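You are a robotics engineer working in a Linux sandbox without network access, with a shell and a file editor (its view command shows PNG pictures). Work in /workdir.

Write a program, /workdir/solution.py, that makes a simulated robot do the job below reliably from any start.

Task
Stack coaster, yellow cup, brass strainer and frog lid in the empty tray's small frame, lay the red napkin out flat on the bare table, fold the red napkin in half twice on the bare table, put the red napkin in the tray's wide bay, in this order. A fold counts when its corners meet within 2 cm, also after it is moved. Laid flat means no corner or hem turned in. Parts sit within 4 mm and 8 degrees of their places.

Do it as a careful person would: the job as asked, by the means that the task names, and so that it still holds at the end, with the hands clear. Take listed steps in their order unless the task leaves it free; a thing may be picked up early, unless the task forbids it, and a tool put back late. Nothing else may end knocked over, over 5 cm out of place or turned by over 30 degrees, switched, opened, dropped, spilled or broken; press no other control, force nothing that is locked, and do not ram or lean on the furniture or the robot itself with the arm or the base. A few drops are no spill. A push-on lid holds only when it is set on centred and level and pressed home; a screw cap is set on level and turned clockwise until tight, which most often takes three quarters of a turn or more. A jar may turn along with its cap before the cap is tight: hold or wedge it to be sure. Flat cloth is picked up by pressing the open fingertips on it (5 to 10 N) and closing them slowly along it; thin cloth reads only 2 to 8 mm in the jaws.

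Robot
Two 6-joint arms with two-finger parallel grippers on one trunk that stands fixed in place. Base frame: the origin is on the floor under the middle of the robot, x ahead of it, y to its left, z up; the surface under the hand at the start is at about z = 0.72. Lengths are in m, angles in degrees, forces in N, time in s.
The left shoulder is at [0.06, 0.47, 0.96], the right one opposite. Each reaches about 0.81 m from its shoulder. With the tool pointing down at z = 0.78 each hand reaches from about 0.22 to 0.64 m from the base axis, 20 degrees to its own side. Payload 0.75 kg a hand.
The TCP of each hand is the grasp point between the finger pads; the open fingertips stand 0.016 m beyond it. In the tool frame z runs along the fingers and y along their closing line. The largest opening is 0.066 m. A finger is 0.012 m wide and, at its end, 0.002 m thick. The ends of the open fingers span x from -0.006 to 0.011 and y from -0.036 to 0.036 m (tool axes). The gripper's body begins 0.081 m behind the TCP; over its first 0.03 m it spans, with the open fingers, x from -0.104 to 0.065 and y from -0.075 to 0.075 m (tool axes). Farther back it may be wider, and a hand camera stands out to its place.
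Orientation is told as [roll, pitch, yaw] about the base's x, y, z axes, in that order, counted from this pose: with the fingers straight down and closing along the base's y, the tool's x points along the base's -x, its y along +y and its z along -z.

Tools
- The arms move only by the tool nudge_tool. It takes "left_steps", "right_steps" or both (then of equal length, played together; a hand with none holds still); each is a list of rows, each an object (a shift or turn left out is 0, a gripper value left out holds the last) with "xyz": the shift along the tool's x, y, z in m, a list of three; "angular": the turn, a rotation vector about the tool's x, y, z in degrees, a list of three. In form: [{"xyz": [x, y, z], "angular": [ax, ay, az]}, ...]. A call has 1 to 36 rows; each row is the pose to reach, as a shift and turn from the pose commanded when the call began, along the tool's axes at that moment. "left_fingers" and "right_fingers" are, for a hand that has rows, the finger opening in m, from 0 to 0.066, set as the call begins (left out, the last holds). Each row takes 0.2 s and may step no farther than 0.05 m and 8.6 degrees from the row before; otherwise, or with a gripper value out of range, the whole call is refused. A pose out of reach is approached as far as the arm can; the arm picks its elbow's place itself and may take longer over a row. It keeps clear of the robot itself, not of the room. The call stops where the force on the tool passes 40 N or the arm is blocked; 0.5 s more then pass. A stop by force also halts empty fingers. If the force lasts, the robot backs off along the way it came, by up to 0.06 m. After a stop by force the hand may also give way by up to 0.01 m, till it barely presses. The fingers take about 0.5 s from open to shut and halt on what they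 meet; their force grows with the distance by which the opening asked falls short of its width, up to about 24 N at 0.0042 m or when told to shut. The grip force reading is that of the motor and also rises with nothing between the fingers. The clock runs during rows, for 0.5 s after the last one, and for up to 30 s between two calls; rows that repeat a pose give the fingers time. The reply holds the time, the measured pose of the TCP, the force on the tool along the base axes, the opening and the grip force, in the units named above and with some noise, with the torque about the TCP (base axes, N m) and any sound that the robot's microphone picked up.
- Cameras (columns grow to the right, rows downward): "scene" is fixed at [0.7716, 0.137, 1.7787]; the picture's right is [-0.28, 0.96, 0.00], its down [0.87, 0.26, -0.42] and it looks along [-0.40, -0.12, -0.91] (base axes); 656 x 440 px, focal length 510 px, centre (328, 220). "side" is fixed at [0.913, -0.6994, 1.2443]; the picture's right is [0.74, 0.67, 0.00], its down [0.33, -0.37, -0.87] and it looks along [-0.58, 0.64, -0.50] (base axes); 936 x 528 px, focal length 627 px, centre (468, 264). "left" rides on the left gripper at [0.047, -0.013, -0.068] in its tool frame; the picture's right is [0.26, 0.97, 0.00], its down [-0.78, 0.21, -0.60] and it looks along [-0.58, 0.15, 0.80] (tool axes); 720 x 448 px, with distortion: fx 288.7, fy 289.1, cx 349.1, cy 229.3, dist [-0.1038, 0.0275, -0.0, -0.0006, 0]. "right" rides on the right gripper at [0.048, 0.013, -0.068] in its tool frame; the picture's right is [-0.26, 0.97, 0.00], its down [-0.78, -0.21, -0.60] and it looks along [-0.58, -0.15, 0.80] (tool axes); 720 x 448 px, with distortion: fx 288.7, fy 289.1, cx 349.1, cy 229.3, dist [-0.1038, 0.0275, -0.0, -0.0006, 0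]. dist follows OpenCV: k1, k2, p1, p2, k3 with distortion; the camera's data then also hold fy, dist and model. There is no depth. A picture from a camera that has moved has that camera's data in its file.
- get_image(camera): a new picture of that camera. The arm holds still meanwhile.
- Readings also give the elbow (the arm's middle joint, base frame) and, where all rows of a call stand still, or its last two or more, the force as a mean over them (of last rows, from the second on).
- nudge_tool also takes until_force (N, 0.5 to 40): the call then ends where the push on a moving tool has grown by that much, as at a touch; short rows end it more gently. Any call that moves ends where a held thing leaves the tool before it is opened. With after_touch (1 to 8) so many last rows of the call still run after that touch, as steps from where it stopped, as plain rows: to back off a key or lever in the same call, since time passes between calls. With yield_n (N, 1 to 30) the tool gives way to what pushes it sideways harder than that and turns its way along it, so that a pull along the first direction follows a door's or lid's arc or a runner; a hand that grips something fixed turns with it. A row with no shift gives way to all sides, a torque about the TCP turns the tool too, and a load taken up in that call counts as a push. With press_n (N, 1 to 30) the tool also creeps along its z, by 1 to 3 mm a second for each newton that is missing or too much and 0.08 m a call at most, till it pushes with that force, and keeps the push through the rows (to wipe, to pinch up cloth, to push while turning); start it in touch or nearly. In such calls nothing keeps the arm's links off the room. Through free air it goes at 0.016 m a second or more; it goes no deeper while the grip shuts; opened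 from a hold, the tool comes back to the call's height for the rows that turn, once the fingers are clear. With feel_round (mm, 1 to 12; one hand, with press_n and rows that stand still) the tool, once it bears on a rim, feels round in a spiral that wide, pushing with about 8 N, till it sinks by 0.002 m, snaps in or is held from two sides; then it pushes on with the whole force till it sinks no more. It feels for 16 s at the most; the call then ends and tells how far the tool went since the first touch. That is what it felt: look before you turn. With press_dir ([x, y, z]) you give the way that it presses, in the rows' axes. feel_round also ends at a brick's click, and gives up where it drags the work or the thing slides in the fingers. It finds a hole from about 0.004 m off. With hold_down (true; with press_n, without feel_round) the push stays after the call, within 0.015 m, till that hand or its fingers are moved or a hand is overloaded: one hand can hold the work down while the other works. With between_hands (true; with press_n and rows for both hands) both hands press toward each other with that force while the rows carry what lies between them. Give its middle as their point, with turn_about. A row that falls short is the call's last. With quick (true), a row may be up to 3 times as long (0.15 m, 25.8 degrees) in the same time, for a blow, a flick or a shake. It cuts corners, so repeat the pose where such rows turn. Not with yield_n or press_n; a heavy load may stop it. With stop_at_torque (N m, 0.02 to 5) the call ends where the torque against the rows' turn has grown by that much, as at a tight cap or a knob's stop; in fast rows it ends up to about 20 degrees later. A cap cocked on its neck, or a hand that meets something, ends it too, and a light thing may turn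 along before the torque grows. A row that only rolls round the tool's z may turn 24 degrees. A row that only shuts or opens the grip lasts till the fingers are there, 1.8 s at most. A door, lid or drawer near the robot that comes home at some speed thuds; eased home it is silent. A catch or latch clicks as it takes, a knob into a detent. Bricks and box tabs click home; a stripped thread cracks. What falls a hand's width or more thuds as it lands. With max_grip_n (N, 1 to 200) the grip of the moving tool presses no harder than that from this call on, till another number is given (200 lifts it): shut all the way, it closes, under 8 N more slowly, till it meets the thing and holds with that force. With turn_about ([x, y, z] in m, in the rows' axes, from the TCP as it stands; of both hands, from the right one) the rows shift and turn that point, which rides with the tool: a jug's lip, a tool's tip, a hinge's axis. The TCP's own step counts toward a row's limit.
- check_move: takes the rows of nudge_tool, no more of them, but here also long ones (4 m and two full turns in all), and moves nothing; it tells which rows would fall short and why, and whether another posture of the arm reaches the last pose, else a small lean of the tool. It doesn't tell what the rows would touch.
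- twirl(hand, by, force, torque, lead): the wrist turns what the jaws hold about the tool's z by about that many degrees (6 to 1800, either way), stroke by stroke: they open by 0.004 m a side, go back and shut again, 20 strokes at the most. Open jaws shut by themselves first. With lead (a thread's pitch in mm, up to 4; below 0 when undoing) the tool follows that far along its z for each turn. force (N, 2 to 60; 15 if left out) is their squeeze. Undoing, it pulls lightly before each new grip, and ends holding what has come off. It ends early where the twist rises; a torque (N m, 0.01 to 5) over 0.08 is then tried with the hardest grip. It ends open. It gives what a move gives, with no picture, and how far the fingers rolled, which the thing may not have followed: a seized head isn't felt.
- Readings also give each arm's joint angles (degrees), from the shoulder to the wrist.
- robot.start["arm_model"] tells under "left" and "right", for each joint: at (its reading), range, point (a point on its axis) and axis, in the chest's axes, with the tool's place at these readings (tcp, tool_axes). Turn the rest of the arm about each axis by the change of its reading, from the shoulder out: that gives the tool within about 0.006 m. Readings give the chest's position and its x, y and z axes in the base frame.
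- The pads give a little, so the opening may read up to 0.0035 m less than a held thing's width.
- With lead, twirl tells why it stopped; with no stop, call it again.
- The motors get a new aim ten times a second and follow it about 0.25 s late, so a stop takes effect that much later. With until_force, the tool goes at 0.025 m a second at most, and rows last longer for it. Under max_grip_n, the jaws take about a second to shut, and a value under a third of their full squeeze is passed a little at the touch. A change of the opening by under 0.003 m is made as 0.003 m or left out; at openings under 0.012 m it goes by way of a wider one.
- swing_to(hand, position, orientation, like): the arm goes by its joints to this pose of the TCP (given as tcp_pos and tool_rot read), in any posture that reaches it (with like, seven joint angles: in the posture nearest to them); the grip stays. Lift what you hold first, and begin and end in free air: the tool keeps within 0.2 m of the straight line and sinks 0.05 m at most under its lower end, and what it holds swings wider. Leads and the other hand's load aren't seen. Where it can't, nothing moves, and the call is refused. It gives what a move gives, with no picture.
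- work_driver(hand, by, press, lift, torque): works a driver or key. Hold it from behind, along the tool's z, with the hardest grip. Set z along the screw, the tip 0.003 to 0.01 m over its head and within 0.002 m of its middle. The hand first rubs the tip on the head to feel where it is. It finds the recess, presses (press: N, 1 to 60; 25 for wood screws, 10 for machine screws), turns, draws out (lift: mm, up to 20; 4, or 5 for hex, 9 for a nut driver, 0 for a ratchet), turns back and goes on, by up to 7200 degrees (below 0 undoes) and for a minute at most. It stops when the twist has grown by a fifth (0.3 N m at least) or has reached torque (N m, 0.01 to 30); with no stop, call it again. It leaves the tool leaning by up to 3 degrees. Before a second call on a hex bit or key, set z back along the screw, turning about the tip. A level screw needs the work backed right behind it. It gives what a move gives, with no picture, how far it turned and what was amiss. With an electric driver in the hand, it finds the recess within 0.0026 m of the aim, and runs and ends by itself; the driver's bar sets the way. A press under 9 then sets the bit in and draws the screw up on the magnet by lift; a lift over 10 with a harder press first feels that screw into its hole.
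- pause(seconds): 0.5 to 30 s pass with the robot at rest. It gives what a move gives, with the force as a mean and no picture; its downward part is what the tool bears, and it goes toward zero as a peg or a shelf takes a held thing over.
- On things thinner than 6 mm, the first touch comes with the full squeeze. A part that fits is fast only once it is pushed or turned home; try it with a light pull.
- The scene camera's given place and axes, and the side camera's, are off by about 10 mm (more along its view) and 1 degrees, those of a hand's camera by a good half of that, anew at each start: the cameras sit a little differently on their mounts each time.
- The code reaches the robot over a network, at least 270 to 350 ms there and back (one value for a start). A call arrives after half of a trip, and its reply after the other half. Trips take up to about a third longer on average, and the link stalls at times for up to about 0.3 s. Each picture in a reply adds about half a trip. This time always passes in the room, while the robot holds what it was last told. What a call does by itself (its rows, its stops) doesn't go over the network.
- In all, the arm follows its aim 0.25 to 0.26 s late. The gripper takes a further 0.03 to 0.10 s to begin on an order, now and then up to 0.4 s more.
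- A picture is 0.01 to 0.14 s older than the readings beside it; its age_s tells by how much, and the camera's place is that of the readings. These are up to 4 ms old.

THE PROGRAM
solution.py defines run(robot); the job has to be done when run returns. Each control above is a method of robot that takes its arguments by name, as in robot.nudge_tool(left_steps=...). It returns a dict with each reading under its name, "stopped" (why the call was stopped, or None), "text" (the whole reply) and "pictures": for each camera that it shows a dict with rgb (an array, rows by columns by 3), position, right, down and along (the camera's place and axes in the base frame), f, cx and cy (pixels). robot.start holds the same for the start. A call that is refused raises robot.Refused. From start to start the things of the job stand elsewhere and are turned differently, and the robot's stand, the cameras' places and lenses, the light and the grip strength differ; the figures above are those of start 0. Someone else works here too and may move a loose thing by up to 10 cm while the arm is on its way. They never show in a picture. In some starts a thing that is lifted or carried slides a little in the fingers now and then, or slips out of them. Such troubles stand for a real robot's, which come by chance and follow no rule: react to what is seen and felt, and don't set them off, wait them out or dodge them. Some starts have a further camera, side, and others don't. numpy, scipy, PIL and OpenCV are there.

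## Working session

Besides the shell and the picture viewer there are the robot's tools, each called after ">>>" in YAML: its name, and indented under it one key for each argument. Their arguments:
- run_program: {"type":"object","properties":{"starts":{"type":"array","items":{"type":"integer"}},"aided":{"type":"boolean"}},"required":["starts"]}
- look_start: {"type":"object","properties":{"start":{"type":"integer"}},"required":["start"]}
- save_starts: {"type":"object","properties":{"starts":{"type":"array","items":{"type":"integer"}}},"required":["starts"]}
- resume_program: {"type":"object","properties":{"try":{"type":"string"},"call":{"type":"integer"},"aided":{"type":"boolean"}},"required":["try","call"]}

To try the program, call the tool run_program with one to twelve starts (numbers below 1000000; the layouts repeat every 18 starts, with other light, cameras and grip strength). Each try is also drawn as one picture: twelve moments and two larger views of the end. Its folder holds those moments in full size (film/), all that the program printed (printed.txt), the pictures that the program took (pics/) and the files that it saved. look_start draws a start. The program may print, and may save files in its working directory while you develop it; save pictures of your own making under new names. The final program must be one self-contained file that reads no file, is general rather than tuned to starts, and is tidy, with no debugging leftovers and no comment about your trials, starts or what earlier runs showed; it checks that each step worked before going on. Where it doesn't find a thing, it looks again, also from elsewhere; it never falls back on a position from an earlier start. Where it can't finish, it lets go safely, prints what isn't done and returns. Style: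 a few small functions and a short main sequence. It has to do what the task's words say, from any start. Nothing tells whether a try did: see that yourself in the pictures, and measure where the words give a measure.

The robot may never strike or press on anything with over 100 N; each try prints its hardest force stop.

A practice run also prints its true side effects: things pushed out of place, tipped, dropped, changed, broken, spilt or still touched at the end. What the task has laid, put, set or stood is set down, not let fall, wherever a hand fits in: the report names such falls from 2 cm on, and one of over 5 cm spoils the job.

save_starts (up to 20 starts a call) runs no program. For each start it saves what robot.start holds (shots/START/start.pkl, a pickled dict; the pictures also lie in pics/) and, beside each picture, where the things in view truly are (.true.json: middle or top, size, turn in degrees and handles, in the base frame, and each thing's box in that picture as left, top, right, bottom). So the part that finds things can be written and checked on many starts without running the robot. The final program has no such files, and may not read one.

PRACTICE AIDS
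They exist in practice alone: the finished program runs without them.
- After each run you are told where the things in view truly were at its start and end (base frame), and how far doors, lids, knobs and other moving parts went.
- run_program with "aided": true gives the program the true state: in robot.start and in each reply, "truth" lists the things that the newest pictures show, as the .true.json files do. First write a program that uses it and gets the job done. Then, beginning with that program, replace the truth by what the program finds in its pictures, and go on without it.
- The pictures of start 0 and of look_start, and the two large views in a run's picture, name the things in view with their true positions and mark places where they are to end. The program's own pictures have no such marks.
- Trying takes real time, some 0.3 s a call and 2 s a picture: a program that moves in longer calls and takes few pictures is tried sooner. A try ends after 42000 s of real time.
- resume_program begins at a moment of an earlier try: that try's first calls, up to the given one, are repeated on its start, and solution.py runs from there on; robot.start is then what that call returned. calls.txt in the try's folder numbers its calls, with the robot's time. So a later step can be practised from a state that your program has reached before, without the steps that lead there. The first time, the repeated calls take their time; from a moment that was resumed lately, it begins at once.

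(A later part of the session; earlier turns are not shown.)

```bash
cd /workdir && cat src/c_vision.py src/d_survey.py
```

```text
# ---------------------------------------------------------------- pictures

class Stand:
    """The scene camera's mount: its shift and turn from the given place."""

    SPREAD = np.array([.015] * 3 + [.025] * 3)
    side = "scene"

    def __init__(self):
        self.error, self.wood = np.zeros(6), None


class View:
    """One picture, and the way between its pixels and the base frame."""

    def __init__(self, picture, mount, others=()):
        self.rgb, self.mount = np.asarray(picture["rgb"]), mount
        axes = np.array([picture["right"], picture["down"], picture["along"]]).T
        self.given = frame(Rotation.from_matrix(axes).as_matrix(), picture["position"])
        self.lens = np.array([[picture["f"], 0, picture["cx"]],
                              [0, picture.get("fy", picture["f"]), picture["cy"]], [0, 0, 1.0]])
        self.warp = np.array(picture.get("dist", np.zeros(5)), float)
        self.clear = np.ones(self.rgb.shape[:2], np.float32)
        if isinstance(mount, Arm):
            self.joints, self.width = mount.joints, mount.width
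            self.given = np.linalg.inv(mount.read) @ self.given
        self.known = None
        self.mask_arms(others)
        soft = cv2.GaussianBlur(self.rgb.astype(np.float32), (0, 0), 0.7)
        logs = np.log(soft + 8)
        self.warmth = (soft[..., 0] - soft[..., 2]) / (soft.sum(2) + 10)
        self.tints = np.dstack([logs[..., 0] - logs[..., 1], logs[..., 1] - logs[..., 2], np.log(soft.mean(2) + 8)])
        if mount.wood is None:
            tints, seen = self.from_above(grid([.36, -.4], [.7, .3], .005), wood=0)
            bright = tints[seen][tints[seen][:, 2] > np.percentile(tints[seen][:, 2], 40)]
            mount.wood = np.median(bright, 0)

    def poses(self):
        """The poses of the hand, if any, and of the camera, with the mount's errors as now known."""
        error = self.mount.error
        if self.known is None or (self.known[0] != error).any():
            hand = self.mount.true_pose(self.joints, error) if isinstance(self.mount, Arm) else np.eye(4)
            self.known = error.copy(), hand, hand @ nudged(self.given, error[-6:])
        return self.known[1:]

    hand = property(lambda self: self.poses()[0])
    pose = property(lambda self: self.poses()[1])

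    def shows(self, point, within=9.0):
        """Whether a point falls on the picture; for a hand's camera, also whether it is this near."""
        near = norm(point - self.pose[:3, 3]) < within or isinstance(self.mount, Stand)
        return near and bool(np.all(np.abs(self.project(point) / self.clear.shape[::-1] - 0.5) < 0.55))

    def mask_arms(self, others):
        """Marks the pixels that the camera's own fingers or the other arms may cover."""
        eye = self.pose[:3, 3]
        if isinstance(self.mount, Arm):
            for side in (-1, 1):
                outline = [(x, side * (self.width / 2 + y), -back) for back, x0, x1, y1 in FINGER
                           for x in (x0, x1) for y in (-.002, y1)]
                pixels = self.project(apply(self.hand, outline)).astype(np.int32)
                cv2.fillConvexPoly(self.clear, cv2.convexHull(pixels), 0)
        for arm in others:
            for ball, radius in zip(*arm.outline()):
                if (ball - eye) @ self.pose[:3, 2] > 0.5 * norm(ball - eye):
                    size = self.lens[0, 0] * (radius + 0.003) / ((ball - eye) @ self.pose[:3, 2])
                    cv2.circle(self.clear, self.project(ball).astype(int).tolist(), int(size), 0, -1)

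    def without(self, *things):
        """The same picture with these things masked."""
        view = copy.copy(self)
        view.clear = self.clear.copy()
        for thing in things:
            pixels = self.project(apply(thing.pose, thing.hull * [1.1, 1.1, 1])).astype(np.int32)
            cv2.fillConvexPoly(view.clear, cv2.convexHull(pixels), 0)
        return view

    def project(self, points):
        """Pixels of points; those far outside the field of view stay far outside."""
        seen = (np.asarray(points) - self.pose[:3, 3]) @ self.pose[:3, :3]
        depth = np.maximum(seen[..., 2], 1e-3)
        x, y = seen[..., 0] / depth, seen[..., 1] / depth
        k1, k2, p1, p2, k3 = self.warp
        r = np.minimum(x * x + y * y, 4)
        gain = 1 + r * (k1 + r * (k2 + r * k3))
        u = x * gain + 2 * p1 * x * y + p2 * (r + 2 * x * x)
        v = y * gain + 2 * p2 * x * y + p1 * (r + 2 * y * y)
        return np.stack([u, v], -1) * self.lens[[0, 1], [0, 1]] + self.lens[:2, 2]

    def rays(self, pixels):
        pixels = np.asarray(pixels, float).reshape(-1, 1, 2)
        flat = cv2.undistortPointsIter(pixels, self.lens, self.warp, None, None, (3, 30, 1e-9))[:, 0]
        return unit(np.c_[flat, np.ones(len(flat))] @ self.pose[:3, :3].T)

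    def ground(self, pixels, height=0.0):
        """Where the pixels' rays meet a level plane this high over the table."""
        rays, eye = self.rays(pixels), self.pose[:3, 3]
        return eye + rays * ((TABLE + height - eye[2]) / np.minimum(rays[:, 2], -1e-3))[:, None]

    def from_above(self, points, wood=None):
        """The tints at a grid of points, less those of the table's wood, and which points are in sight.

        Tints are the logs of red over green, of green over blue and of the brightness.
        """
        pixels = self.project(points)
        return sample(self.tints, pixels) - (self.mount.wood if wood is None else wood), sample(self.clear, pixels) > .99


# A finger's outline: distance from its tip, extent along the tool's x, thickness.
FINGER = ((-.002, -.008, .008, .004), (.02, -.011, .013, .014), (.045, -.018, .018, .03), (.07, -.024, .021, .035))


def sample(image, pixels):
    pixels = np.clip(pixels, -9, 9999).astype(np.float32)
    return cv2.remap(image, pixels[..., 0], pixels[..., 1], cv2.INTER_LINEAR)


def grid(low, high, cell, height=0.0):
    x, y = np.meshgrid(np.arange(low[0], high[0], cell), np.arange(low[1], high[1], cell), indexing="ij")
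    return np.dstack([x, y, np.full(x.shape, TABLE + height)])


def adjust(terms, unknowns, scale, rounds=3):
    """Robust least squares on the errors of the unknowns. A term is a function and what it depends on."""
    slots = [(holder, k) for holder in unknowns for k in np.flatnonzero(holder.SPREAD)]
    spread = np.array([holder.SPREAD[k] for holder, k in slots])
    for _ in range(rounds):
        normal, slope = np.eye(len(slots)), np.array([holder.error[k] for holder, k in slots]) / spread
        for misses, *holders in terms:
            base, columns = misses(), []
            used = [i for i, (holder, _) in enumerate(slots) if holder in holders]
            for i in used:
                holder, k = slots[i]
                holder.error[k] += 1e-3 * spread[i]
                columns.append((misses() - base) / 1e-3)
                holder.error[k] -= 1e-3 * spread[i]
            weighted = np.reshape(columns, (len(used), len(base))) / (scale ** 2 + base ** 2) / 4
            normal[np.ix_(used, used)] += weighted @ np.reshape(columns, weighted.shape).T
            slope[used] += weighted @ base
        for (holder, k), step in zip(slots, np.linalg.solve(normal, slope) * spread):
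            holder.error[k] -= step


# ---------------------------------------------------------------- things of known shape

class Thing:
    """A thing of the job: its outline, its colour and where it is thought to be."""

    # How freely a fit may shift and turn it.
    LYING = np.array([.03, .03, 0, 0, 0, .2])
    LOOSE = np.array([.004, .004, .004, .06, .06, .03])

    def __init__(self, name, rings, colour, height, contrast=lambda warmth, *tints: warmth):
        """rings: half length, half width, corner radius and height of its sections, in mm.

        colour tells how like it the tints are at that height; contrast falls across its outline.
        """
        self.name, self.colour, self.height, self.contrast = name, colour, height, contrast
        self.half = np.max(rings, 0)[:2] / 1000
        self.corner = max(rings)[2] / 1000
        self.round = self.corner >= self.half.max()
        angles = np.radians(np.concatenate([np.linspace(0, 90, 9) + 90 * k for k in range(4)]))
        signs = np.repeat([[1, 1], [-1, 1], [-1, -1], [1, -1]], 9, 0)
        self.hull = np.vstack([np.c_[signs * [a - r, b - r] + r * np.c_[np.cos(angles), np.sin(angles)], [z] * 36]
                               for a, b, r, z in rings]) / 1000
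        self.put(np.eye(4))

    def put(self, pose, spread=LYING):
        self.seat, self.error = pose, np.zeros(6)
        self.SPREAD = spread * [1, 1, 1, 1, 1, not self.round]

    @property
    def pose(self):
        return nudged(self.seat, self.error)

    @property
    def place(self):
        return self.pose[:3, 3]

    @property
    def yaw(self):
        return heading(self.pose[:3, 0])

    def spot(self, view, low, high, cell=0.003, yaw=None):
        """The best match of its colour and outline in an area: the pose and a score up to 1."""
        rim = self.half.max() * 1.5
        points = grid(np.array(low[:2]) - rim, np.array(high[:2]) + rim, cell, self.height)
        tints, seen = view.from_above(points)
        likeness = np.clip(self.colour(*np.moveaxis(tints, -1, 0)), 0, 1).astype(np.float32) * seen
        reach = np.arange(-int(rim / cell), int(rim / cell) + 1) * cell
        offsets, edge = np.dstack(np.meshgrid(reach, reach, indexing="ij")), len(reach) // 2
        best = (None, -1)
        turns = np.arange(-45, 45 if self.half[0] == self.half[1] else 135, 6) if yaw is None else [yaw - 5, yaw, yaw + 5]
        for yaw in [0] if self.round else turns:
            beyond = np.abs(offsets @ level([0, 0, 0], yaw)[:2, :2]) - self.half + self.corner
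            out = norm(np.maximum(beyond, 0)) - self.corner
            inner, outer = (out <= 0).astype(np.float32), ((out > .004) & (out < .013)).astype(np.float32)
            inside, around, shown = (cv2.filter2D(image, -1, part / part.sum())[edge:-edge, edge:-edge] for image, part
                                     in ((likeness, inner), (likeness, outer), (seen.astype(np.float32), outer)))
            score = inside - around - (1 - shown) / 2
            at = np.unravel_index(score.argmax(), score.shape)
            if score[at] > best[1]:
                best = level(at_height(points[edge:, edge:][at], 0), yaw), score[at]
        return best

    def edges(self, view, reach):
        """A term that tells how far its outline lies from the edges seen within reach pixels, and their share."""
        away = apply(self.pose, self.hull) - view.pose[:3, 3]
        corners = self.hull[cv2.convexHull((away[:, :2] / -away[:, 2:] * 1000).astype(np.float32), returnPoints=False)[:, 0]]
        sides = np.roll(corners, -1, 0) - corners
        run = np.r_[0, np.cumsum(norm(sides))]
        marks = np.linspace(0, run[-1], 48 if self.half.max() < .05 else 120, endpoint=False)
        index = np.searchsorted(run, marks, "right") - 1
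        points = corners[index] + unit(sides[index]) * (marks - run[index])[:, None]
        pixels = view.project(apply(self.pose, points))
        outward = unit(view.project(apply(self.pose, points + unit(sides[index]) * 1e-4)) - pixels) @ [[0, 1], [-1, 0]]
        steps = np.arange(-reach, reach + 0.1, 0.5)
        lines = pixels[:, None] + outward[:, None] * steps[:, None]
        image = self.contrast(sample(view.warmth, lines), *np.moveaxis(sample(view.tints, lines) - view.mount.wood, -1, 0))
        fall = -ndimage.gaussian_filter1d(image, 2, order=1) * (sample(view.clear, lines) > .99)
        peak = np.argmax(fall * np.exp(-0.5 * (steps / reach) ** 2), 1).clip(1, len(steps) - 2)
        before, top, after = (fall[np.arange(len(peak)), peak + k] for k in (-1, 0, 1))
        offset = steps[peak] + 0.25 * np.clip((before - after) / np.minimum(before - 2 * top + after, -1e-9), -1, 1)
        shown = sample(view.clear, lines[:, ::max(1, len(steps) // 2)]).min(1) > .99
        good = shown & (top > 0.004)
        points, outward, found = points[good], outward[good], (pixels + outward * offset[:, None])[good]
        share = np.sum(good & (np.abs(offset) < 1.5)) / max(shown.sum(), 0.4 * len(good))
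        return (lambda: dot(view.project(apply(self.pose, points)) - found, outward), view.mount, self), share

    def fit(self, views, reaches=(16, 10, 6, 4, 3)):
        """Moves it onto its edges in the pictures. Tells the share of its visible outline that matches."""
        for reach in reaches:
            adjust([self.edges(view, reach)[0] for view in views], [self], max(reach / 5, 0.6), rounds=2)
        return np.mean([self.edges(view, 4)[1] for view in views])


def turned(*profile):
    """The sections of a round thing from its radii and heights."""
    return [(radius, radius, radius, height) for radius, height in profile]


def band(value, low, high, soft):
    return np.minimum(value - low, high - value) / soft + 0.5


def near_frog(red, yellow):
    return ndimage.maximum_filter(ndimage.uniform_filter(1.0 * ((red < -.17) & (yellow > .3)), 3), 13)


TRAY = Thing("tray", [(95, 140, 8.5, 5), (95, 140, 8.5, 14), (92.6, 137.6, 8.5, 0)],
             lambda red, yellow, light: np.minimum(band(red, .09, .45, .08), band(yellow, .08, .6, .08)), .012)
DISH = Thing("dish", [(86, 86, 21, 19), (75, 75, 21, 0)],
             lambda red, yellow, light: np.maximum(red / .5, band(yellow, .12, .6, .1)), .02)
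COASTER = Thing("coaster", [(40 - inset, 27 - inset, 2.6 - inset, z) for inset, z in
                            ((2.5, 0), (.7, .7), (0, 2.5), (0, 11.5), (.7, 13.3), (2.5, 14))] + turned((24, 17)),
                lambda red, yellow, light: np.minimum(-light / .5, band(red - yellow, .06, .35, .08)), .01,
                lambda warmth, red, yellow, light: (red - yellow) / 2 - light / 40)
CUP = Thing("cup", turned((26.2, 50), (27.6, 48), (27.3, 20), (25.5, 14), (20, 4)),
            lambda red, yellow, light: np.minimum((yellow - .4) / .3, 1 - near_frog(red, yellow)), .035)
STRAINER = Thing("strainer", turned((26.2, 31.5), (26.2, 24), (19, 0)),
                 lambda red, yellow, light: np.min([(yellow + light.clip(0)) / .25, (.75 - yellow) / .15,
                                                    1 - near_frog(red, yellow)], 0), .025,
                 lambda warmth, red, yellow, light: warmth + .3 * light.clip(0))
BORE = Thing("strainer's bore", turned((19.6, 32)), None, .032, lambda warmth, red, yellow, light: -light / 3)
LID = Thing("lid", turned((26.4, 9.6), (26.4, 6)),
            lambda red, yellow, light: np.minimum(yellow / .4, near_frog(red, yellow)), .01)
PARTS = (COASTER, CUP, STRAINER, LID)
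THINGS = (TRAY, DISH, *PARTS)


# ---------------------------------------------------------------- the survey

def park(rig, arms=None):
    """Takes the hands up and out of the scene camera's way."""
    goals = {arm: hand_pose([.16, .22 * side, .97], -70 * side) for arm, side in zip(rig.arms, (1, -1))
             if arm in (arms or rig.arms) and norm(arm.tip - [.16, .22 * side, .97]) > 0.03}
    if goals:
        rig.travel(goals, grip=OPEN)


def find_crate(view):
    """The corner of the tall yellow crate that is nearest to the work, or None."""
    red, yellow, light = np.moveaxis(view.tints - view.mount.wood, -1, 0)
    labels, _ = ndimage.label(ndimage.binary_opening((yellow - 1.5 * red + light.clip(0) / 2 > .4) & (view.clear > 0)))
    sizes = np.bincount(labels[labels > 0], minlength=1)
    if sizes.max() < 1200:
        return None
    pixels = np.argwhere(labels == sizes.argmax())[:, ::-1]
    rim, foot = (np.percentile(view.ground(pixels, height), 0.2, axis=0) for height in (0.31, 0))
    return np.maximum(rim, foot - 0.012)


def find_edge(view):
    """How far ahead the table begins."""
    points = grid([TRAY.place[0] - .17, DISH.place[1] + .13], TRAY.place - [.085, .15, 0], .003)
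    tints = np.median(view.from_above(points)[0], 1) * [3, 3, 1]
    return points[1 + norm(tints[2:] - tints[:-2]).argmax(), 0, 0] + .005


def mark(room, *things):
    """Tells the room where these things stand."""
    for thing in things:
        top = thing.hull[:, 2].max() + (0.025 if thing is LID else 0.002)
        room.put(thing.name, thing.place + UP * top / 2, [*thing.half, top / 2], thing.yaw)


def furnish(room, view, margin):
    """Tells the room where the table's edge, the tray, the dish and the crate are."""
    room.edge = find_edge(view)
    mark(room, TRAY, DISH)
    corner = find_crate(view)
    if corner is not None:
        room.put("crate", at_height(corner + 0.2, 0.155), np.array([.2, .2, .155]) + margin)


def find_parts(view, parts, low, high):
    """Puts each part where it matches best and no other has been found. Returns those found."""
    view, found = copy.copy(view), []
    view.clear = view.clear.copy()
    for part in parts:
        pose, score = part.spot(view, low, high)
        if score > 0.55:
            part.put(pose)
            found.append(part)
            cv2.fillConvexPoly(view.clear, cv2.convexHull(view.project(apply(pose, part.hull)).astype(np.int32)), 0)
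    return found


def first_look(rig):
    """Finds all things roughly in the scene picture."""
    for attempt in range(3):
        view = rig.look()
        missing = []
        for thing, low, high in ((TRAY, [.2, 0], [.65, .6]), (DISH, [.2, -.6], [.75, 0])):
            pose, score = thing.spot(view, low, high, cell=0.004)
            thing.put(pose)
            missing += [thing] * bool(score < 0.45)
        found = find_parts(view, PARTS, [TRAY.place[0] - .14, DISH.place[1] + .13], TRAY.place + [.35, .02, 0])
        missing += [part for part in PARTS if part not in found]
        if not missing:
            return view
    raise Trouble("cannot find the " + ", ".join(thing.name for thing in missing))


def tour(rig):
    """Pictures of the things from both hands, in many postures."""
    near = sorted((part.place for part in PARTS), key=lambda place: norm(place - rig.right.shoulder))
    tray, dish, middle = TRAY.place, DISH.place, (near[0] + near[1]) / 2
    stops = [((tray, 0, 0, .24), (near[0], 30, 35, .2)),
             ((tray, 35, 0, .15), (middle, 70, 40, .14)),
             ((tray - [0, .06, 0], -20, 15, .1), (near[0], 120, 20, .12)),
             ((tray, -70, -10, .17), (dish, 90, 15, .15)),
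             ((near[2], -30, 35, .16), (dish, 0, 0, .2)),
             ((middle, -100, 30, .13), (dish, -45, 15, .11)),
             ((near[0], -30, 15, .11), (dish, 20, -20, .13))]
    views = []
    for stop in stops:
        rig.travel({arm: aimed(*aim) for arm, aim in zip(rig.arms, stop)}, over=0.09)
        views += [rig.look(arm) for arm in rig.arms]
    return views


def fingertips(arm, views):
    """A term that ties a hand's camera to its open fingertips, which are dark in all its pictures."""
    view = views[0]
    light = np.sort([view.rgb.max(2) for view in views], 0)[-2]
    dark = np.argwhere(ndimage.binary_opening(light < 0.6 * np.exp(arm.wood[2]), np.ones((2, 2))))[:, ::-1]
    tips = np.array([[.006, side * (view.width / 2 + .0005), 0] for side in (-1, 1)])

    def pixels(points):
        return view.project(apply(view.hand, points))

    near = [dark[norm(dark - pixel) < 60] for pixel in pixels(tips)]
    if not all(map(len, near)):
        raise Trouble(f"cannot see the {arm.side} fingertips")
    found = [part[np.argmax(part @ way)] for part, way in zip(near, pixels(tips * [1, .97, 1] + UP * .002) - pixels(tips))]
    return lambda: np.repeat(pixels(tips) - found, 25), arm


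def sighting(thing, view):
    """A term that ties a thing to where its colour shows in a picture, or None."""
    if not view.shows(thing.place, 0.55):
        return None
    pose, score = thing.spot(view, thing.place - .06, thing.place + .06, cell=0.004, yaw=thing.yaw)
    pixel = view.project(pose[:3, 3] + UP * thing.height)
    return (lambda: view.project(thing.place + UP * thing.height) - pixel, view.mount, thing) if score > 0.6 else None


def calibrate(rig, views):
    """Finds the errors of the arms and the cameras, together with the places of the things."""
    unknowns = [*rig.arms, rig.stand, *THINGS]
    tips = [fingertips(arm, [view for view in views if view.mount is arm]) for arm in rig.arms]
    adjust(tips, unknowns, 5)
    sightings = [term for view in views for thing in THINGS if (term := sighting(thing, view))]
    for scale in (12, 5, 2, 2):
        adjust(tips + sightings, unknowns, scale)
    for reach in (16, 16, 12, 12, 10, 8, 8, 6, 6, 5, 4, 4, 3, 3):
        edges = [thing.edges(view, reach) for view in views for thing in THINGS if view.shows(thing.place, 0.55)]
        adjust(tips + [term for term, _ in edges], unknowns, max(reach / 4, 0.6), rounds=2)
    return np.mean([share for _, share in edges])


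def survey(rig):
    """Finds all things and calibrates the arms and the cameras on them."""
    for attempt in range(2):
        park(rig)
        scene = first_look(rig)
        furnish(rig.room, scene, 0.035)
        if calibrate(rig, [scene, *tour(rig)]) > 0.45:
            return furnish(rig.room, scene, 0.003)
    raise Trouble("the cameras do not agree on where the things are")


def look_over(rig):
    """A scene picture with the hands out of the way. Finds the tray and the dish again if they have moved."""
    park(rig)
    view = rig.look()
    for thing in (TRAY, DISH):
        pose, score = thing.spot(view, thing.place - .12, thing.place + .12, cell=0.004)
        if score > 0.45 and norm(pose[:3, 3] - thing.place) > .015:
            thing.put(pose)
            thing.fit([view])
            mark(rig.room, thing)
    return view
```

```bash
cd /workdir && cat src/e_stack.py src/f_cloth.py
```

```text
# ---------------------------------------------------------------- the stack

# Height of the fingertips over a part's foot when it is held, and of its foot over the table in the stack.
GRIP = {COASTER: .0038, CUP: .031, STRAINER: .0235, LID: .0035}
SEAT = {COASTER: .006, CUP: .020, STRAINER: .048, LID: .0735}
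# How much of a part's outline shows clearly when it sits in its place.
CLEARLY = {COASTER: .62, CUP: .65, STRAINER: .55, LID: .5}
NO_WAY = 1e4


def seat(part):
    """The part's pose in the stack."""
    return TRAY.pose @ frame(position=[0, -.094, SEAT[part]])


def grip_pose(part, place, yaw, lean):
    sine = np.sin(np.radians(lean))
    return hand_pose(place + UP * (GRIP[part] + .007 * abs(sine)) + toward(yaw) * .006 * sine, yaw, lean)


def easiest(rig, arm, part, pose, lean, slack):
    """The heading at which the arm grips a part in this pose most easily, and what that costs."""
    outward = heading(pose[:3, 3] - arm.shoulder)
    turns = np.arange(-90, 91, 10) if part.round else np.add.outer([0, 180], [-slack, 0, slack]).ravel()
    yaws = outward + wrap(turns + (0 if part.round else heading(pose[:3, 0]) - outward))
    poses = [shifted(grip_pose(part, pose[:3, 3], yaw, lean), UP * rise) for yaw in yaws for rise in (0, .05)]
    over = rig.room.arm_strain(arm, np.array(poses), OPEN)[1].reshape(len(yaws), -1).max(1)
    costs = 3000 * np.maximum(over + .012, 0) + np.abs(yaws - outward) / 10 + NO_WAY * (over > .003)
    costs += 0 if part.round else 2 * np.abs(wrap(turns, 180))
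    return costs.min(), yaws[costs.argmin()]


def plan_grip(rig, part, start, goal):
    """The cost, arm, lean and headings of the best grip to take a part up and set it down at the goal."""
    plans = []
    for arm in rig.arms:
        for lean in range(-40, 56 if part is CUP else 46, 5):
            (cost, take), (more, put) = easiest(rig, arm, part, start, lean, 9), easiest(rig, arm, part, goal, lean, 0)
            plans.append((cost + more + abs(lean - 5) + 20 * (arm is rig.right), arm, lean, take, put))
    return min(plans, key=lambda plan: plan[0])


def find_again(rig, part):
    """Looks for a part that is not where it was, first with the scene camera, then with the hands'."""
    for arm in (None, *rig.arms):
        if arm:
            rig.travel({arm: aimed(at_height(TRAY.place + [.12, -.2, 0], 0), heading(TRAY.place - arm.shoulder), 20, .25)})
        view = rig.look(arm) if arm else look_over(rig)
        if find_parts(view, [part], DISH.place - [.25, .1, 0], TRAY.place + [.38, .2, 0]):
            stacked = norm((part.place - seat(part)[:3, 3])[:2]) < .03
            part.put(shifted(part.pose, UP * (SEAT[part] if stacked else .007) * (rig.room.top_near(part.place, 0) > TABLE)))
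            if part.fit([view]) > 0.3:
                return
        park(rig)
    raise Trouble(f"cannot find the {part.name}")


def still_there(part, view):
    """Refines a part's place in a picture. False if it is not to be seen near where it was."""
    before = part.pose
    part.put(before, part.LYING / 6)
    return part.fit([view]) > 0.25 and norm(part.place - before[:3, 3]) < 0.012


def holds(arm):
    return 0.046 < arm.width < 0.059


def take(rig, arm, part, yaw, lean):
    """Looks at a part on the way down to it, grips and lifts it. False if it had moved or is not held."""
    for rise in (.1, .02 + part.height):
        pose = shifted(grip_pose(part, part.place, yaw, lean), UP * rise)
        rig.travel({arm: pose if rise < .1 else aimed(pose[:3, 3] - UP * rise, yaw, lean, rise)},
                   over=.13 * (rise == .1), grip=OPEN)
        if not still_there(part, rig.look(arm)):
            return False
    goal = {arm: grip_pose(part, part.place, yaw, lean)}
    if rig.move(lifted(goal, .025), speed=0.07) and rig.lower(goal, within=.002):
        rig.stay([arm], grip=0, max_grip_n=22)
    across = level([0, 0, 0], heading(arm.pose[:3, 1]) - 90)
    centred = part.place + across[:3, 1] * ((arm.tip - part.place) @ across[:3, 1])
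    part.in_hand = np.linalg.inv(arm.pose) @ shifted(across, centred)
    rig.move(lifted(now([arm]), .025), speed=0.06, grip=None if holds(arm) else OPEN)
    return holds(arm)


def in_hand(rig, arm, part):
    """Measures how the part sits in the fingers."""
    part.put(arm.pose @ part.in_hand, part.LOOSE * (1 if part.round else np.array([1, .3, 1, .2, 1, .3])))
    if part.fit([rig.look(arm)], (24, 16, 10, 6, 4, 3)) > 0.25:
        part.in_hand = np.linalg.inv(arm.pose) @ part.pose


def carry(rig, arm, part, end):
    """Takes the held part low over whatever is in its way, to just above the hand's end pose."""
    way = [now([arm]), *fill([now([arm]), {arm: arm.halfway(arm.pose, end)}, {arm: end}], 0.02, 12)]
    feet = [(station[arm] @ part.in_hand)[:3, 3] for station in way]
    tops = [min(rig.room.top_near(foot, part.half.max() + .035), TABLE + .085) for foot in feet]
    rig.steer(*[lifted(station, top + .018 - foot[2]) for station, foot, top in zip(way, feet, tops)],
              give=(0.003, 10, 10, 5), speed=0.12)


def set_down(rig, arm, part, goal, yaw):
    """Carries the held part to its goal and sets it down there. False if it is lost on the way."""
    def hand(rise):
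        spin = yaw + 90 - heading((goal @ np.linalg.inv(part.in_hand))[:3, 1])
        spin = spin if part.round else 180 * round(spin / 180)
        return {arm: shifted(goal @ level([0, 0, 0], spin) @ np.linalg.inv(part.in_hand), UP * rise)}

    carry(rig, arm, part, hand(0)[arm])
    clear = rig.room.top_near(goal[:3, 3], 0) - goal[2, 3]
    for rise in (.024, .012):
        if not holds(arm):
            return False
        rig.move(hand(clear + rise), speed=0.06)
        in_hand(rig, arm, part)
    for attempt in range(3):
        rig.lower(hand(.002 * (part is LID)), min(clear, .003) + .005, .0008, part.in_hand[:3, 3])
        if norm((arm.pose @ part.in_hand - goal)[:2, 3]) < .0014:
            break
    held = holds(arm)
    part.put(arm.pose @ part.in_hand)
    rig.stay([arm], grip=arm.width + .008)
    rig.move(lifted(now([arm]), .02), speed=0.04)
    rig.move(lifted(now([arm]), .03), grip=OPEN)
    return held


def drag(rig, part, goal):
    """Draws a flat part over the table with shut fingertips."""
    arm = rig.left
    touch = unit(at_height(arm.shoulder - part.place, -TABLE)) * .01 + UP * part.hull[:, 2].max()
    outward, places = heading(part.place - arm.shoulder), np.linspace(part.place, goal[:3, 3], 5)
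    way, strain = min((rig.ease([{arm: hand_pose(place + touch, outward + side, 30)} for place in places], HELD, 0)
                       for side in (0, 45, 90)), key=lambda way: max(way[1], .002))
    if strain > Room.MARGIN:
        raise Trouble(f"cannot reach the {part.name}")
    rig.travel({arm: way[0][arm] @ frame(position=[.01, 0, -.07])}, grip=OPEN)
    if still_there(part, rig.look(arm)):
        rig.move(lifted(way[0], .02), lifted(way[0], .003), grip=0, speed=0.04)
        rig.press(arm, 4, 4)
        rig.move(*[lifted(station, arm.tip[2] - way[0][arm][2, 3]) for station in way[1:]], speed=0.04, **arm.pressing(4))
        rig.steer(lifted(now([arm]), .04), speed=0.08)


def bring_nearer(rig, part):
    """Moves a part that no hand can take to the stack to a free spot from which one can."""
    options = []
    for way in range(90, 300, 30):
        for distance in np.arange(.025, .23, .025):
            goal = shifted(part.pose, toward(way) * distance)
            if max(rig.room.top_near(point, .012) for point in apply(goal, part.hull[4::9])) == TABLE:
                cost = plan_grip(rig, part, goal, seat(part))[0] + 200 * distance
                options.append((cost + (plan_grip(rig, part, part.pose, goal)[0] if part.round else 0), goal))
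            elif not part.round:
                break
    cost, goal = min(options, key=lambda option: option[0], default=(NO_WAY, None))
    if cost >= NO_WAY:
        raise Trouble(f"cannot reach the {part.name}")
    if part.round:
        shift(rig, part, goal, *plan_grip(rig, part, part.pose, goal)[1:])
    else:
        drag(rig, part, goal)


def shift(rig, part, goal, arm, lean, taken, put):
    park(rig, [other for other in rig.arms if other is not arm])
    return take(rig, arm, part, taken, lean) and set_down(rig, arm, part, goal, put)


def seated(rig, arm, part, within):
    """Measures a part on the stack from two sides, and tells whether it sits in its place."""
    goal, views = seat(part), []
    outward = heading(goal[:3, 3] - arm.shoulder)
    for side in (-45, 35):
        rig.travel({arm: aimed(goal[:3, 3] + UP * part.height, outward + side, 0, .085)}, over=0)
        views.append(rig.look(arm))
    TRAY.put(TRAY.pose, TRAY.LYING / 4)
    TRAY.fit([view.without(part) for view in views])
    shape, sway = BORE if part is STRAINER else part, .12 if part is CUP else .005
    shape.put(seat(part), np.array([.003, .003, .001, sway, sway, .03]))
    clear = shape.fit(views, (8, 5, 4, 3)) > CLEARLY[part]
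    good = clear and norm(shape.error[:2]) < within and norm(shape.error[3:5]) < .056 and abs(shape.error[5]) < .02
    guesses = [(2 * good, shape.pose)]
    for by in [] if good else [0 * UP] + [toward(way) * far for way in range(0, 360, 60) for far in (.007, .015)]:
        shape.put(shifted(seat(part), by), part.LOOSE * [1, 1, .3, 1, 1, 2])
        guesses.append((shape.fit(views), shape.pose))
    part.put(max(guesses, key=lambda guess: guess[0])[1])
    return good


def stack(rig, part):
    """Puts one part on the stack."""
    mark(rig.room, *PARTS)
    del rig.room.boxes[part.name]
    for attempt in range(8):
        cost, *plan = plan_grip(rig, part, part.pose, seat(part))
        if cost >= NO_WAY:
            bring_nearer(rig, part)
        if cost >= NO_WAY or not shift(rig, part, seat(part), *plan):
            find_again(rig, part)
        elif seated(rig, plan[0], part, .0028 + .0002 * attempt):
            return mark(rig.room, part)
    raise Trouble(f"the {part.name} does not sit in its place")


# ---------------------------------------------------------------- seeing and gripping the napkin

SIDE = 0.268                 # length of a hem as it lies
HOLD = 0.121                 # half the distance between two hands that hold a hem by its corners


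class Outline:
    """The napkin's outline in a square area of a picture, taken to lie at a height over the table."""

    def __init__(self, view, middle, half, height=0.003):
        cell = max(0.0007, half / 280)
        points = grid(middle[:2] - half, middle[:2] + half, cell, height)
        tints, seen = view.from_above(points)
        red = ndimage.binary_opening(seen & (tints[..., 0] - tints[..., 1] > .4))
        rims = cv2.findContours(red.astype(np.uint8), cv2.RETR_EXTERNAL, cv2.CHAIN_APPROX_NONE)[0]
        rim = max(rims, key=cv2.contourArea, default=np.zeros((1, 1, 2), np.int32))
        column, row = rim[:, 0].T
        run = np.r_[0, np.cumsum(norm(np.diff(points[row, column], axis=0)))]
        even = np.searchsorted(run, np.arange(0, run[-1] + 1e-6, 0.001)).clip(0, len(run) - 1)
        self.rim = points[row, column][even]
        self.real = ndimage.binary_erosion(seen, iterations=4)[row, column][even]
        self.area = cv2.contourArea(rim) * cell ** 2
        self.middle = points[cv2.fillPoly(np.zeros(red.shape, np.uint8), [rim], 1) > 0].mean(0)

    def tips(self, span=22, widest=125):
        """Its corners, each a point and the heading into the cloth, as judged over span mm of rim."""
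        back, ahead = (unit(np.roll(self.rim, step, 0) - self.rim) for step in (span, -span))
        sharp = np.where(np.cross(ahead, back)[:, 2] > 0, dot(back, ahead), -1)
        peaks = (sharp == ndimage.maximum_filter1d(sharp, 2 * span, mode="wrap")) & (sharp > np.cos(np.radians(widest)))
        found = []
        for index in np.flatnonzero(peaks & ndimage.minimum_filter1d(self.real, span, mode="wrap")):
            near, inward = np.take(self.rim, index + np.arange(-6, 7), 0, mode="wrap"), back[index] + ahead[index]
            found.append((near[np.argmin(near @ inward)], heading(inward)))
        return found

    def tip_near(self, point, within, **options):
        """The corner that is nearest to a point, or None."""
        near = [tip for tip in self.tips(**options) if norm((tip[0] - point)[:2]) < within]
        return min(near, key=lambda tip: norm((tip[0] - point)[:2]), default=None)

    def corners(self, yaw):
        """Its outermost points near left, near right, far right and far left, as seen along a heading."""
        return np.array([self.rim[np.argmax(self.rim @ toward(yaw + 135 + 90 * k))] for k in range(4)])


def overview(rig, height=0.003):
    """The napkin's outline in the scene picture."""
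    return Outline(look_over(rig), np.array([rig.room.edge + .2, TRAY.place[1] - .3]), 0.5, height)


def pinch_pose(tip, inward, bite, yaw, lean):
    """The fingertips on the table either side of a corner, reaching in from its tip as far as the bite."""
    pose = hand_pose([0, 0, 0], yaw, lean)
    end = apply(pose, np.outer(np.linspace(-.006, .011, 18), [1, 0, 0]))
    low = end[:, 2].min()
    return shifted(pose, at_height(tip + toward(inward) * (bite - max(end[end[:, 2] < low + .003] @ toward(inward))), -low))


def stance(rig, arm, tip, inward, width=0.05, bite=0.023, lean=10, outward=False):
    """What the easiest pinch of a corner costs, and its pose as a function of the corner's place."""
    options = [(2 * abs(turn_) + abs(tilt - lean), inward + 180 * outward + turn_, tilt)
               for turn_ in range(-30, 31, 5) for tilt in range(-20, 51, 5)]
    poses = np.array([pinch_pose(tip, inward, bite, yaw, tilt) for _, yaw, tilt in options])
    over = rig.room.arm_strain(arm, poses, width)[1].max(1)
    brink = poses[:, 0, 3] - np.abs(poses[:, 0, 1]) * width / 2 < rig.room.edge
    costs = np.array([cost for cost, *_ in options]) + 3000 * np.maximum(over + .003, 0) + NO_WAY * (brink | (over > .005))
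    return costs.min(), lambda place: pinch_pose(place, inward, bite, *options[costs.argmin()][1:])


def has_cloth(*arms):
    return all(.0006 < arm.width < .012 for arm in arms)


def close_ups(rig, corners, width):
    """Looks at a corner with each hand, and returns where they truly are; None if one is not there."""
    rig.travel({arm: aimed(at_height(tip, 0), yaw, -5, .08) for arm, (tip, yaw) in corners.items()}, over=.1, grip=width)
    found = {arm: Outline(rig.look(arm), tip, .07).tip_near(tip, .03) for arm, (tip, _) in corners.items()}
    return found if all(found.values()) else None


def sweep(rig, goals, width):
    """Sets the open fingertips on the table and shuts them on the cloth between them."""
    rig.steer(lifted(goals, .03), give=(0.003, 10, 10, 5), grip=width, max_grip_n=200)
    rig.lower(goals, hover=.014, within=.002)
    for arm in goals:
        rig.press(arm, 6, 3)
        arm.floor = np.clip(arm.tip[2] - goals[arm][2, 3] + .001, -.005, .002)
        for force in (6, 4, 3):
            if arm.width > .012:
                rig.press(arm, force, 2, grip=0)
    return has_cloth(*goals)


def pinch_corners(rig, corners):
    """Takes a corner of a single layer in each hand."""
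    found = close_ups(rig, {arm: (tip, heading(stance(rig, arm, tip, inward)[1](tip)[:3, 1]) - 90)
                            for arm, (tip, inward) in corners.items()}, 0.05)
    if found is None:
        return False
    plans = {arm: stance(rig, arm, found[arm][0], corners[arm][1]) for arm in found}
    return all(cost < NO_WAY for cost, _ in plans.values()) and sweep(
        rig, {arm: pose(found[arm][0]) for arm, (_, pose) in plans.items()}, 0.05)


def let_go(rig, arms, width=0.045):
    rig.stay(arms, grip=width)
    rig.steer(lifted(now(arms), .05), give=FREE, speed=0.08)


def hem(rig, middle, yaw, ahead, height, lean=10, half=HOLD):
    """Both hands holding a hem across a heading, ahead of a point and at a height."""
    return {arm: hand_pose(at_height(middle + toward(yaw) * ahead + toward(yaw + 90) * half * sign, height + arm.floor),
                           yaw - 45 * sign, lean) for arm, sign in zip(rig.arms, (1, -1))}
```

```bash
cd /workdir && cat src/g_lay.py src/h_fold.py
```

```text
# ---------------------------------------------------------------- laying the napkin out

def lay_site(room):
    """Where the middle of the flat napkin's near hem is to lie."""
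    x = max(room.edge + .03, .29)
    free = [y for y in np.arange(DISH.place[1], TRAY.place[1], .005)
            if room.bare([at_height([x + ahead, y], 0) for ahead in np.arange(0, SIDE, .02)], 0.005)]
    margin = min(SIDE / 2 + .05, (free[-1] - free[0]) / 2)
    return at_height([x, np.clip(0, free[0] + margin, free[-1] - margin)], 0)


def take_wad(rig, arm, wad, yaw):
    """Pinches a wad of the heaped napkin lightly, at about this heading."""
    options = [(abs(turn_) + lean, hand_pose(wad, yaw + turn_, lean)) for turn_ in range(-70, 71, 10) for lean in range(0, 41, 5)]
    over = rig.room.arm_strain(arm, np.array([pose for _, pose in options]), .06)[1].max(1)
    goal = options[np.argmin([cost for cost, _ in options] + 1e4 * np.maximum(over + .008, 0))][1]
    rig.travel({arm: shifted(goal, UP * .07)}, grip=.06, max_grip_n=12)
    if rig.room.top_near(wad, 0) > TABLE and not still_there(DISH, rig.look(arm)):
        return False
    rig.lower({arm: goal}, hover=.035, within=.002)
    rig.press(arm, 6, 3)
    rig.press(arm, 6, 1, grip=0)
    return arm.width > .002


def draw_out(rig, site):
    """Draws the napkin low out of the dish and away from the robot, so that two corners trail flat behind."""
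    arm, yaw = rig.right, DISH.yaw + 90
    if take_wad(rig, arm, at_height(overview(rig, .02).middle + toward(yaw - 10) * .043, .008), yaw):
        far = min(site[0] + .18, .52)
        y = min(TRAY.place[1] - .225, arm.shoulder[1] + np.sqrt(.68 ** 2 - (far - arm.shoulder[0]) ** 2))
        start, bend, end = arm.tip, at_height([site[0] + .05, y], .065), at_height([far, y], .05)
        turned_by = heading(arm.pose[:3, 1]) - 90 - yaw
        way = [(at_height(start, .07), yaw), (at_height(.6 * start + .4 * bend, .08), 95), (bend - [0, .03, 0], 85),
               (bend + [.025, 0, 0], 50), (end, 20), (at_height(end, .015), 20)]
        rig.steer(*[{arm: hand_pose(tip, heading_ + turned_by, 10)} for tip, heading_ in way], speed=0.1, free=False)
    let_go(rig, [arm])


def flat_corners(outline):
    """The napkin's corners if it lies flat, with each of them sharp; else None."""
    corners = outline.corners(wrap(cv2.minAreaRect(outline.rim[:, :2].astype(np.float32))[2], 90))
    sides, diagonals = (norm(corners - np.roll(corners, step, 0)) for step in (1, 2))
    sharp = all(outline.tip_near(corner, .008, span=16, widest=115) for corner in corners)
    return corners if sharp and sides.min() > .24 and diagonals.min() > .355 and outline.area > .064 else None


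def near_corners(rig, outline):
    """For each hand a corner on its side, as near to the robot as can be; None without two such corners."""
    found = {}
    for arm, slant in zip(rig.arms, (-.5, .5)):
        tips = [tip for tip in outline.tips() if rig.room.top_near(tip[0], .02) == TABLE
                and all(.1 < norm(tip[0] - other) < .3 for other, _ in found.values()) and stance(rig, arm, *tip)[0] < NO_WAY]
        if not tips:
            return None
        found[arm] = min(tips, key=lambda tip: tip[0] @ [1, slant, 0])
    return found


def take_in_turn(rig, corners):
    """Pinches the left corner, draws it aside to make room, and pinches the right one."""
    left, right = rig.arms
    if not pinch_corners(rig, {left: corners[left]}):
        return False
    line = at_height(left.tip, .003) - corners[right][0]
    rig.steer(lifted(now([left]), .025), {left: shifted(left.pose, unit(line) * max(.21 - norm(line), 0) + UP * .025)}, speed=0.08)
    return pinch_corners(rig, {right: corners[right]}) and has_cloth(left)


def spread(rig, site):
    """Lifts the napkin by the two held corners and lays it down from its far hem to the site."""
    far = min(.345, .675 - site[0])
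    rig.steer(lifted(now(rig.arms), .04), speed=0.08)
    rig.steer(hem(rig, site, 0, .08, .15), hem(rig, site, 0, .2, .31, 35), hem(rig, site, 0, far, .30, 55),
              give=(0.003, 15, 20, 15), free=False)
    rig.steer(*[hem(rig, site, 0, *station) for station in ((far - .005, .245, 55), (.205, .21, 35), (.125, .16, 20),
                                                            (.055, .08), (.012, .025))],
              give=(0.002, 15, 20, 15), speed=0.1, free=False)
    rig.steer(hem(rig, site, 0, .002, .006), speed=0.06, free=False)


def lay_out(rig):
    """Lays the napkin out flat and returns its corners."""
    for attempt in range(8):
        outline = overview(rig)
        if flat_corners(outline) is not None:
            return flat_corners(outline)
        corners = norm((outline.middle - DISH.place)[:2]) > .08 and near_corners(rig, outline)
        if not corners:
            draw_out(rig, lay_site(rig.room))
            continue
        if take_in_turn(rig, corners):
            spread(rig, lay_site(rig.room))
        let_go(rig, rig.arms)
    raise Trouble("the napkin does not lie flat")


# ---------------------------------------------------------------- folding the napkin
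P = {}


class Strip:
    """A frame along the open edge of the once folded napkin, from near to far; mirrored if side is -1."""

    def __init__(self, origin, yaw, side):
        self.origin, self.yaw, self.side = at_height(origin, 0), yaw, side
        self.along, self.across = toward(yaw), toward(self.heading(90))

    def heading(self, yaw):
        return self.yaw + self.side * yaw

    def at(self, along, across, height=0.0):
        return self.origin + self.along * along + self.across * across + UP * height

    def arms(self, rig):
        """The arm on the open side and the arm on the crease's side."""
        return rig.arms[::self.side]

    def local(self, points):
        return (points - self.origin) @ np.c_[self.along, self.across]


def plan_strip(rig):
    """The place for the first fold from which the hands reach all further steps most easily."""
    def cost(strip):
        opener, creaser = strip.arms(rig)
        reaches = [(opener, .255, -.15, .62, .76), (opener, .255, -.014, .55, .69), (opener, .134, 0, .55, .66),
                   (creaser, .014, .06, .62, .76), (creaser, .014, -.014, .55, .69), (creaser, .134, -.13, .55, .66),
                   (creaser, .225, -.13, .58, .69)]
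        return sum((max(0, norm((strip.at(along, across) - arm.shoulder)[:2]) - easy) / (hard - easy)) ** 2
                   for arm, along, across, easy, hard in reaches) + ((strip.yaw * strip.side - 20) / 60) ** 2

    def fits(strip):
        edges = [[strip.at(along, across) for along in np.linspace(0, SIDE, 9)] for across in (0, -SIDE / 2, .055)]
        return (strip.at(0, 0)[0] > .26 and rig.room.bare(edges[0] + edges[1], .035)
                and max(rig.room.top_near(point, .005) for point in edges[2]) == TABLE)

    strips = [Strip([x, y], yaw, side) for x in rig.room.edge + np.arange(.037, .14, .012) for yaw in range(-45, 46, 5)
              for y in np.arange(DISH.place[1] + .1, TRAY.place[1] - .16, .012) for side in (1, -1)]
    strip = next(filter(fits, sorted(strips, key=cost)), None)
    if strip is None:
        raise Trouble("no room on the table to fold the napkin")
    return strip


def hang_and_land(rig, start, strip):
    """Lifts the held hem, turns it to the strip and draws the napkin's lower half onto the table there."""
    middle, yaw = strip.at(SIDE / 2, 0), strip.heading(-90)
    first, last = start + [.05, 0, 0], middle - toward(yaw) * .06
    turning = [hem(rig, first + (last - first) * [share, share ** 2, 0], yaw * share, 0, .29)
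               for share in np.linspace(1 / 6, 1, 6)]
    rig.steer(lifted(now(rig.arms), .04), hem(rig, start, 0, .03, .18), *turning, give=(0.002, 15, 20, 15), free=False)
    rig.steer(hem(rig, middle, yaw, -.055, .27, half=HOLD + P.get('pull', .007)), give=(0.001, 15, 20, 15), speed=0.05, free=False)
    half = norm(rig.left.tip - rig.right.tip) / 2 - P.get('slack', 0)
    rig.steer(*[hem(rig, middle, yaw, *station, half) for station in ((-.05, .245, 10), (0, .22, 10), (.07, .195, -20))],
              give=(0.001, 15, 20, 15), speed=0.1)
    return half


def lower_corners(rig, guesses, within):
    """The corners that lie on the table under the hands, each from the nearest camera that shows it."""
    views, found = [rig.look(arm) for arm in (*rig.arms, None)], []
    for guess in guesses:
        tips = (Outline(view, guess, within + .03, .002).tip_near(guess, within, span=16, widest=115)
                for view in sorted(views, key=lambda view: norm(view.pose[:3, 3] - guess)))
        found.append(next(filter(None, tips), [guess])[0])
    return np.array(found)


def fold_once(rig, corners):
    """Folds the flat napkin in half and returns the strip's frame."""
    strip, yaw = plan_strip(rig), heading(corners[0] - corners[1]) - 90
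    if not pinch_corners(rig, {rig.left: (corners[0], yaw - 45), rig.right: (corners[1], yaw + 45)}):
        return None
    half = hang_and_land(rig, corners[:2].mean(0), strip)
    ends = [strip.at(SIDE, 0), strip.origin][::strip.side]
    for within, way in ((.06, [(.09, .18, 0), (.16, .09, 10), (.133, .105, 10)]), (.06, [(.093, .095, 0), (.05, .068, -15)]),
                        (.025, [(.031, .043, 0), (P.get('s1', .012), P.get('z1', .014), 10)])):
        ends = lower_corners(rig, ends, within)
        rig.steer(*[hem(rig, ends.mean(0), heading(ends[0] - ends[1]) - 90, *station, half) for station in way], speed=within + .01)
    let_go(rig, rig.arms)
    far, near = ends[::strip.side]
    return Strip(near, heading(far - near), strip.side)


def long_sides(rig, strip, along):
    """The rim of the long side next to each hand, in the strip's frame, as seen from over this place along it."""
    sides = dict(zip(strip.arms(rig), (1, -1)))
    rig.travel({arm: aimed(strip.at(along, sign * .055 - .065), strip.heading(-90 * sign), 10, .09)
                for arm, sign in sides.items()}, over=.07, grip=.06)
    rims = {}
    for arm, sign in sides.items():
        outline = Outline(rig.look(arm), strip.at(along, -.065), .12, .0035 - .0015 * sign)
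        rim = strip.local(outline.rim[outline.real])
        rims[arm] = rim[sign * (rim[:, 1] + .065) > .025]
    return rims


def rim_points(strip, rim, middle, spread):
    """Two points on a long side's rim, this far either way from a place along it."""
    near = rim[np.abs(rim[:, 0] - middle) < spread + .008]
    if len(near) < 40:
        raise Trouble("the folded napkin is not where it was laid")
    line = np.polyfit(*near.T, 1)
    return np.array([strip.at(along, np.polyval(line, along), .002) for along in (middle - spread, middle + spread)])


def middles(rig, strip):
    """For each hand, two points on the rim of its long side, evenly about the middle."""
    near, far, between_ = (long_sides(rig, strip, along) for along in (.015, SIDE - .015, SIDE / 2))
    found, HAS['ends'] = {}, []
    for arm, sign in zip(strip.arms(rig), (1, -1)):
        ends = [max(rim[arm], key=lambda point: point @ [way, .3 * sign], default=[0])[0] for rim, way in ((near, -1), (far, 1))]
        found[arm] = rim_points(strip, between_[arm], np.mean(ends) + P.get('mid', .008), .027)
        HAS['ends'].append(mm(ends))
    return found


def rim_pose(strip, sign, points, inset, lean):
    """A hand that leans in over a long side, with the lowest corners of its fingertips just inside two points."""
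    inward = heading(points[1] - points[0]) - 90 * sign * strip.side
    return hand_pose(points.mean(0) + toward(inward) * inset, inward, lean) @ frame(position=[-.011, 0, 0])


def press_crease(rig, strip, points):
    """Presses the strip's crease flat."""
    arm = strip.arms(rig)[1]
    for along in (0, -.09, .09):
        goal = {arm: rim_pose(strip, -1, points + unit(points[1] - points[0]) * along, .005, 15)}
        rig.steer(lifted(goal, .035), give=LEVEL, grip=.045)
        rig.steer(goal, give=LEVEL, speed=0.04, free=False)
        rig.press(arm, 10, 4)
        rig.steer(lifted(goal, .035))


def land(rig, arm, goal):
    """Presses the open fingertips on the cloth, again and again until they are centred on the goal."""
    aim = goal
    for attempt in range(4):
        rig.move(lifted({arm: aim}, .03))
        rig.move({arm: aim}, speed=0.04, free=False)
        rig.press(arm, P.get('f', 10), 3)
        miss = (arm.tip - goal[:3, 3]) * [1, 1, 0]
        if abs(miss @ goal[:3, 1]) < .0012 and norm(miss) < .003:
            break
        aim = shifted(aim, -miss)


def pinch_middle(rig, strip, sides):
    """Pinches the strip's middle line at either end. Only a wide pinch well inside the hems takes both layers."""
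    opener, creaser = strip.arms(rig)
    goals = rig.ease([{opener: rim_pose(strip, 1, sides[opener], P.get('in', .022), 27),
                       creaser: rim_pose(strip, -1, sides[creaser], P.get('inc', .008), 27)}], (0, 0, 15, 2), OPEN)[0][0]
    rig.move(lifted(goals, .03), grip=.064, max_grip_n=200)
    for arm in goals:
        land(rig, arm, goals[arm])
    for width in (.04, .02):
        rig.stay(rig.arms, 2, grip=width, **opener.pressing(P.get('f', 10)))
    rig.stay(rig.arms, 1, grip=0, **(opener.pressing(6) if P.get('fin') else {}))
    return has_cloth(opener, creaser)


def lane(room, side):
    """The point where the second fold is laid down, after a draw toward the robot."""
    x = max(room.edge + .05, .31)
    free = [y for y in np.arange(-.2, .2, .005) if room.bare([at_height([x + ahead, y], 0) for ahead in (0, .1, .2)], .045)]
    return at_height([x, np.clip(.03 * (side < 0), free[0] + .06, free[-1] - .06)], 0)


def fold_again(rig, strip, sides=None):
    """Lifts the strip by its middle and draws it onto the table doubled. Returns the open corner."""
    if sides is None:
        press_crease(rig, strip, rim_points(strip, long_sides(rig, strip, SIDE / 2)[strip.arms(rig)[1]], SIDE / 2, .08))
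        sides = middles(rig, strip)
        save(rig, 'once', strip=(strip.origin, strip.yaw, strip.side), sides=[sides[arm] for arm in rig.arms])
    if not pinch_middle(rig, strip, sides):
        return None
    held, end = now(rig.arms), lane(rig.room, strip.side)
    line = rig.left.tip - rig.right.tip
    start = level(at_height(rig.right.tip + line / 2, 0), heading(line) - 90)

    def hands(ahead, height, tilt):
        moved = {arm: level(end + [ahead, 0, height]) @ np.linalg.inv(start) @ pose for arm, pose in held.items()}
        return {arm: nudged(pose, [0, 0, 0, 0, -np.radians(tilt), 0]) for arm, pose in moved.items()}

    rig.steer(lifted(held, .05), lifted(held, .14), speed=0.08)
    rig.steer(hands(.22, .15, 10), hands(.22, .125, 10), speed=0.1)
    rig.steer(hands(.165, .095, 10), hands(.11, .08, 15), hands(.055, .055, 20), hands(0, .02, 25), speed=0.06)
    rig.stay(rig.arms, grip=.025)
    rig.steer({arm: shifted(arm.pose, [-.005, 0, .03]) for arm in rig.arms}, speed=0.05)
    rig.steer(lifted(now(rig.arms), .05), give=FREE)
    return end + [.115, .07 * strip.side, 0]


def open_corner(rig, guess, outward):
    """Where the outermost hems at the folded napkin's open corner meet, as the left hand sees it."""
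    rig.travel({rig.left: aimed(at_height(guess, 0), outward, -5, .09)}, over=.1, grip=.064)
    outline = Outline(rig.look(rig.left), guess, .08, .006)
    rim = outline.rim[outline.real]
    if outline.area < .001:
        raise Trouble("the folded napkin is not where it was laid")
    rim = rim[norm(rim - rim[np.argmax(rim @ toward(outward))]) < .045]
    return at_height(sum(way * max(rim @ way) for way in (toward(outward + 45), toward(outward - 45))), 0)


def lift_packet(rig, guess, outward):
    """Gathers the four corners in the left hand and lifts the folded napkin by them."""
    arm, corner = rig.left, open_corner(rig, guess, outward)
    if not sweep(rig, {arm: stance(rig, arm, corner, outward + 180, .064, P.get('bite', .034), 0, True)[1](corner)}, .064):
        return False
    grip, inward = arm.pose, -toward(outward)
    rig.steer(*[{arm: shifted(grip, UP * rise + inward * back)} for rise, back in ((.04, 0), (.13, .03), (.22, .07))],
              free=False)
    return has_cloth(arm)


def lay_packet(rig, corner, yaw):
    """Draws the hanging napkin down along a heading, so that its open corner comes to lie at this point."""
    arm = rig.left

    def hand(back, height, lean):
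        return {arm: hand_pose(corner - toward(yaw) * back + UP * height, yaw, lean)}

    rig.steer(hand(.21, .22, 0), free=False)
    rig.steer(hand(.2, .17, 0), hand(.16, .145, 15), hand(.095, .115, 15), hand(.033, .055, 25), speed=0.1, free=False)
    rig.steer(hand(0, .012, 25), speed=0.05)
    held = has_cloth(arm)
    let_go(rig, [arm], .04)
    return held


def gather(rig, guess, outward):
    """Evens the folded napkin's corners: lifts it by them and lays it on the table again."""
    park(rig, [rig.right])
    return lift_packet(rig, guess, outward) and lay_packet(rig, at_height(guess, 0), outward)


def stow(rig, guess, outward):
    """Lays the folded napkin in the tray's wide bay."""
    corner, yaw = apply(TRAY.pose, [.066, -.022, .007]), TRAY.yaw - 45
    if not lift_packet(rig, guess, outward):
        return False
    rig.steer(lifted(now([rig.left]), .09), {rig.left: hand_pose(corner - toward(yaw) * .12 + UP * .31, yaw, 15)}, free=False)
    return lay_packet(rig, corner, yaw)
```

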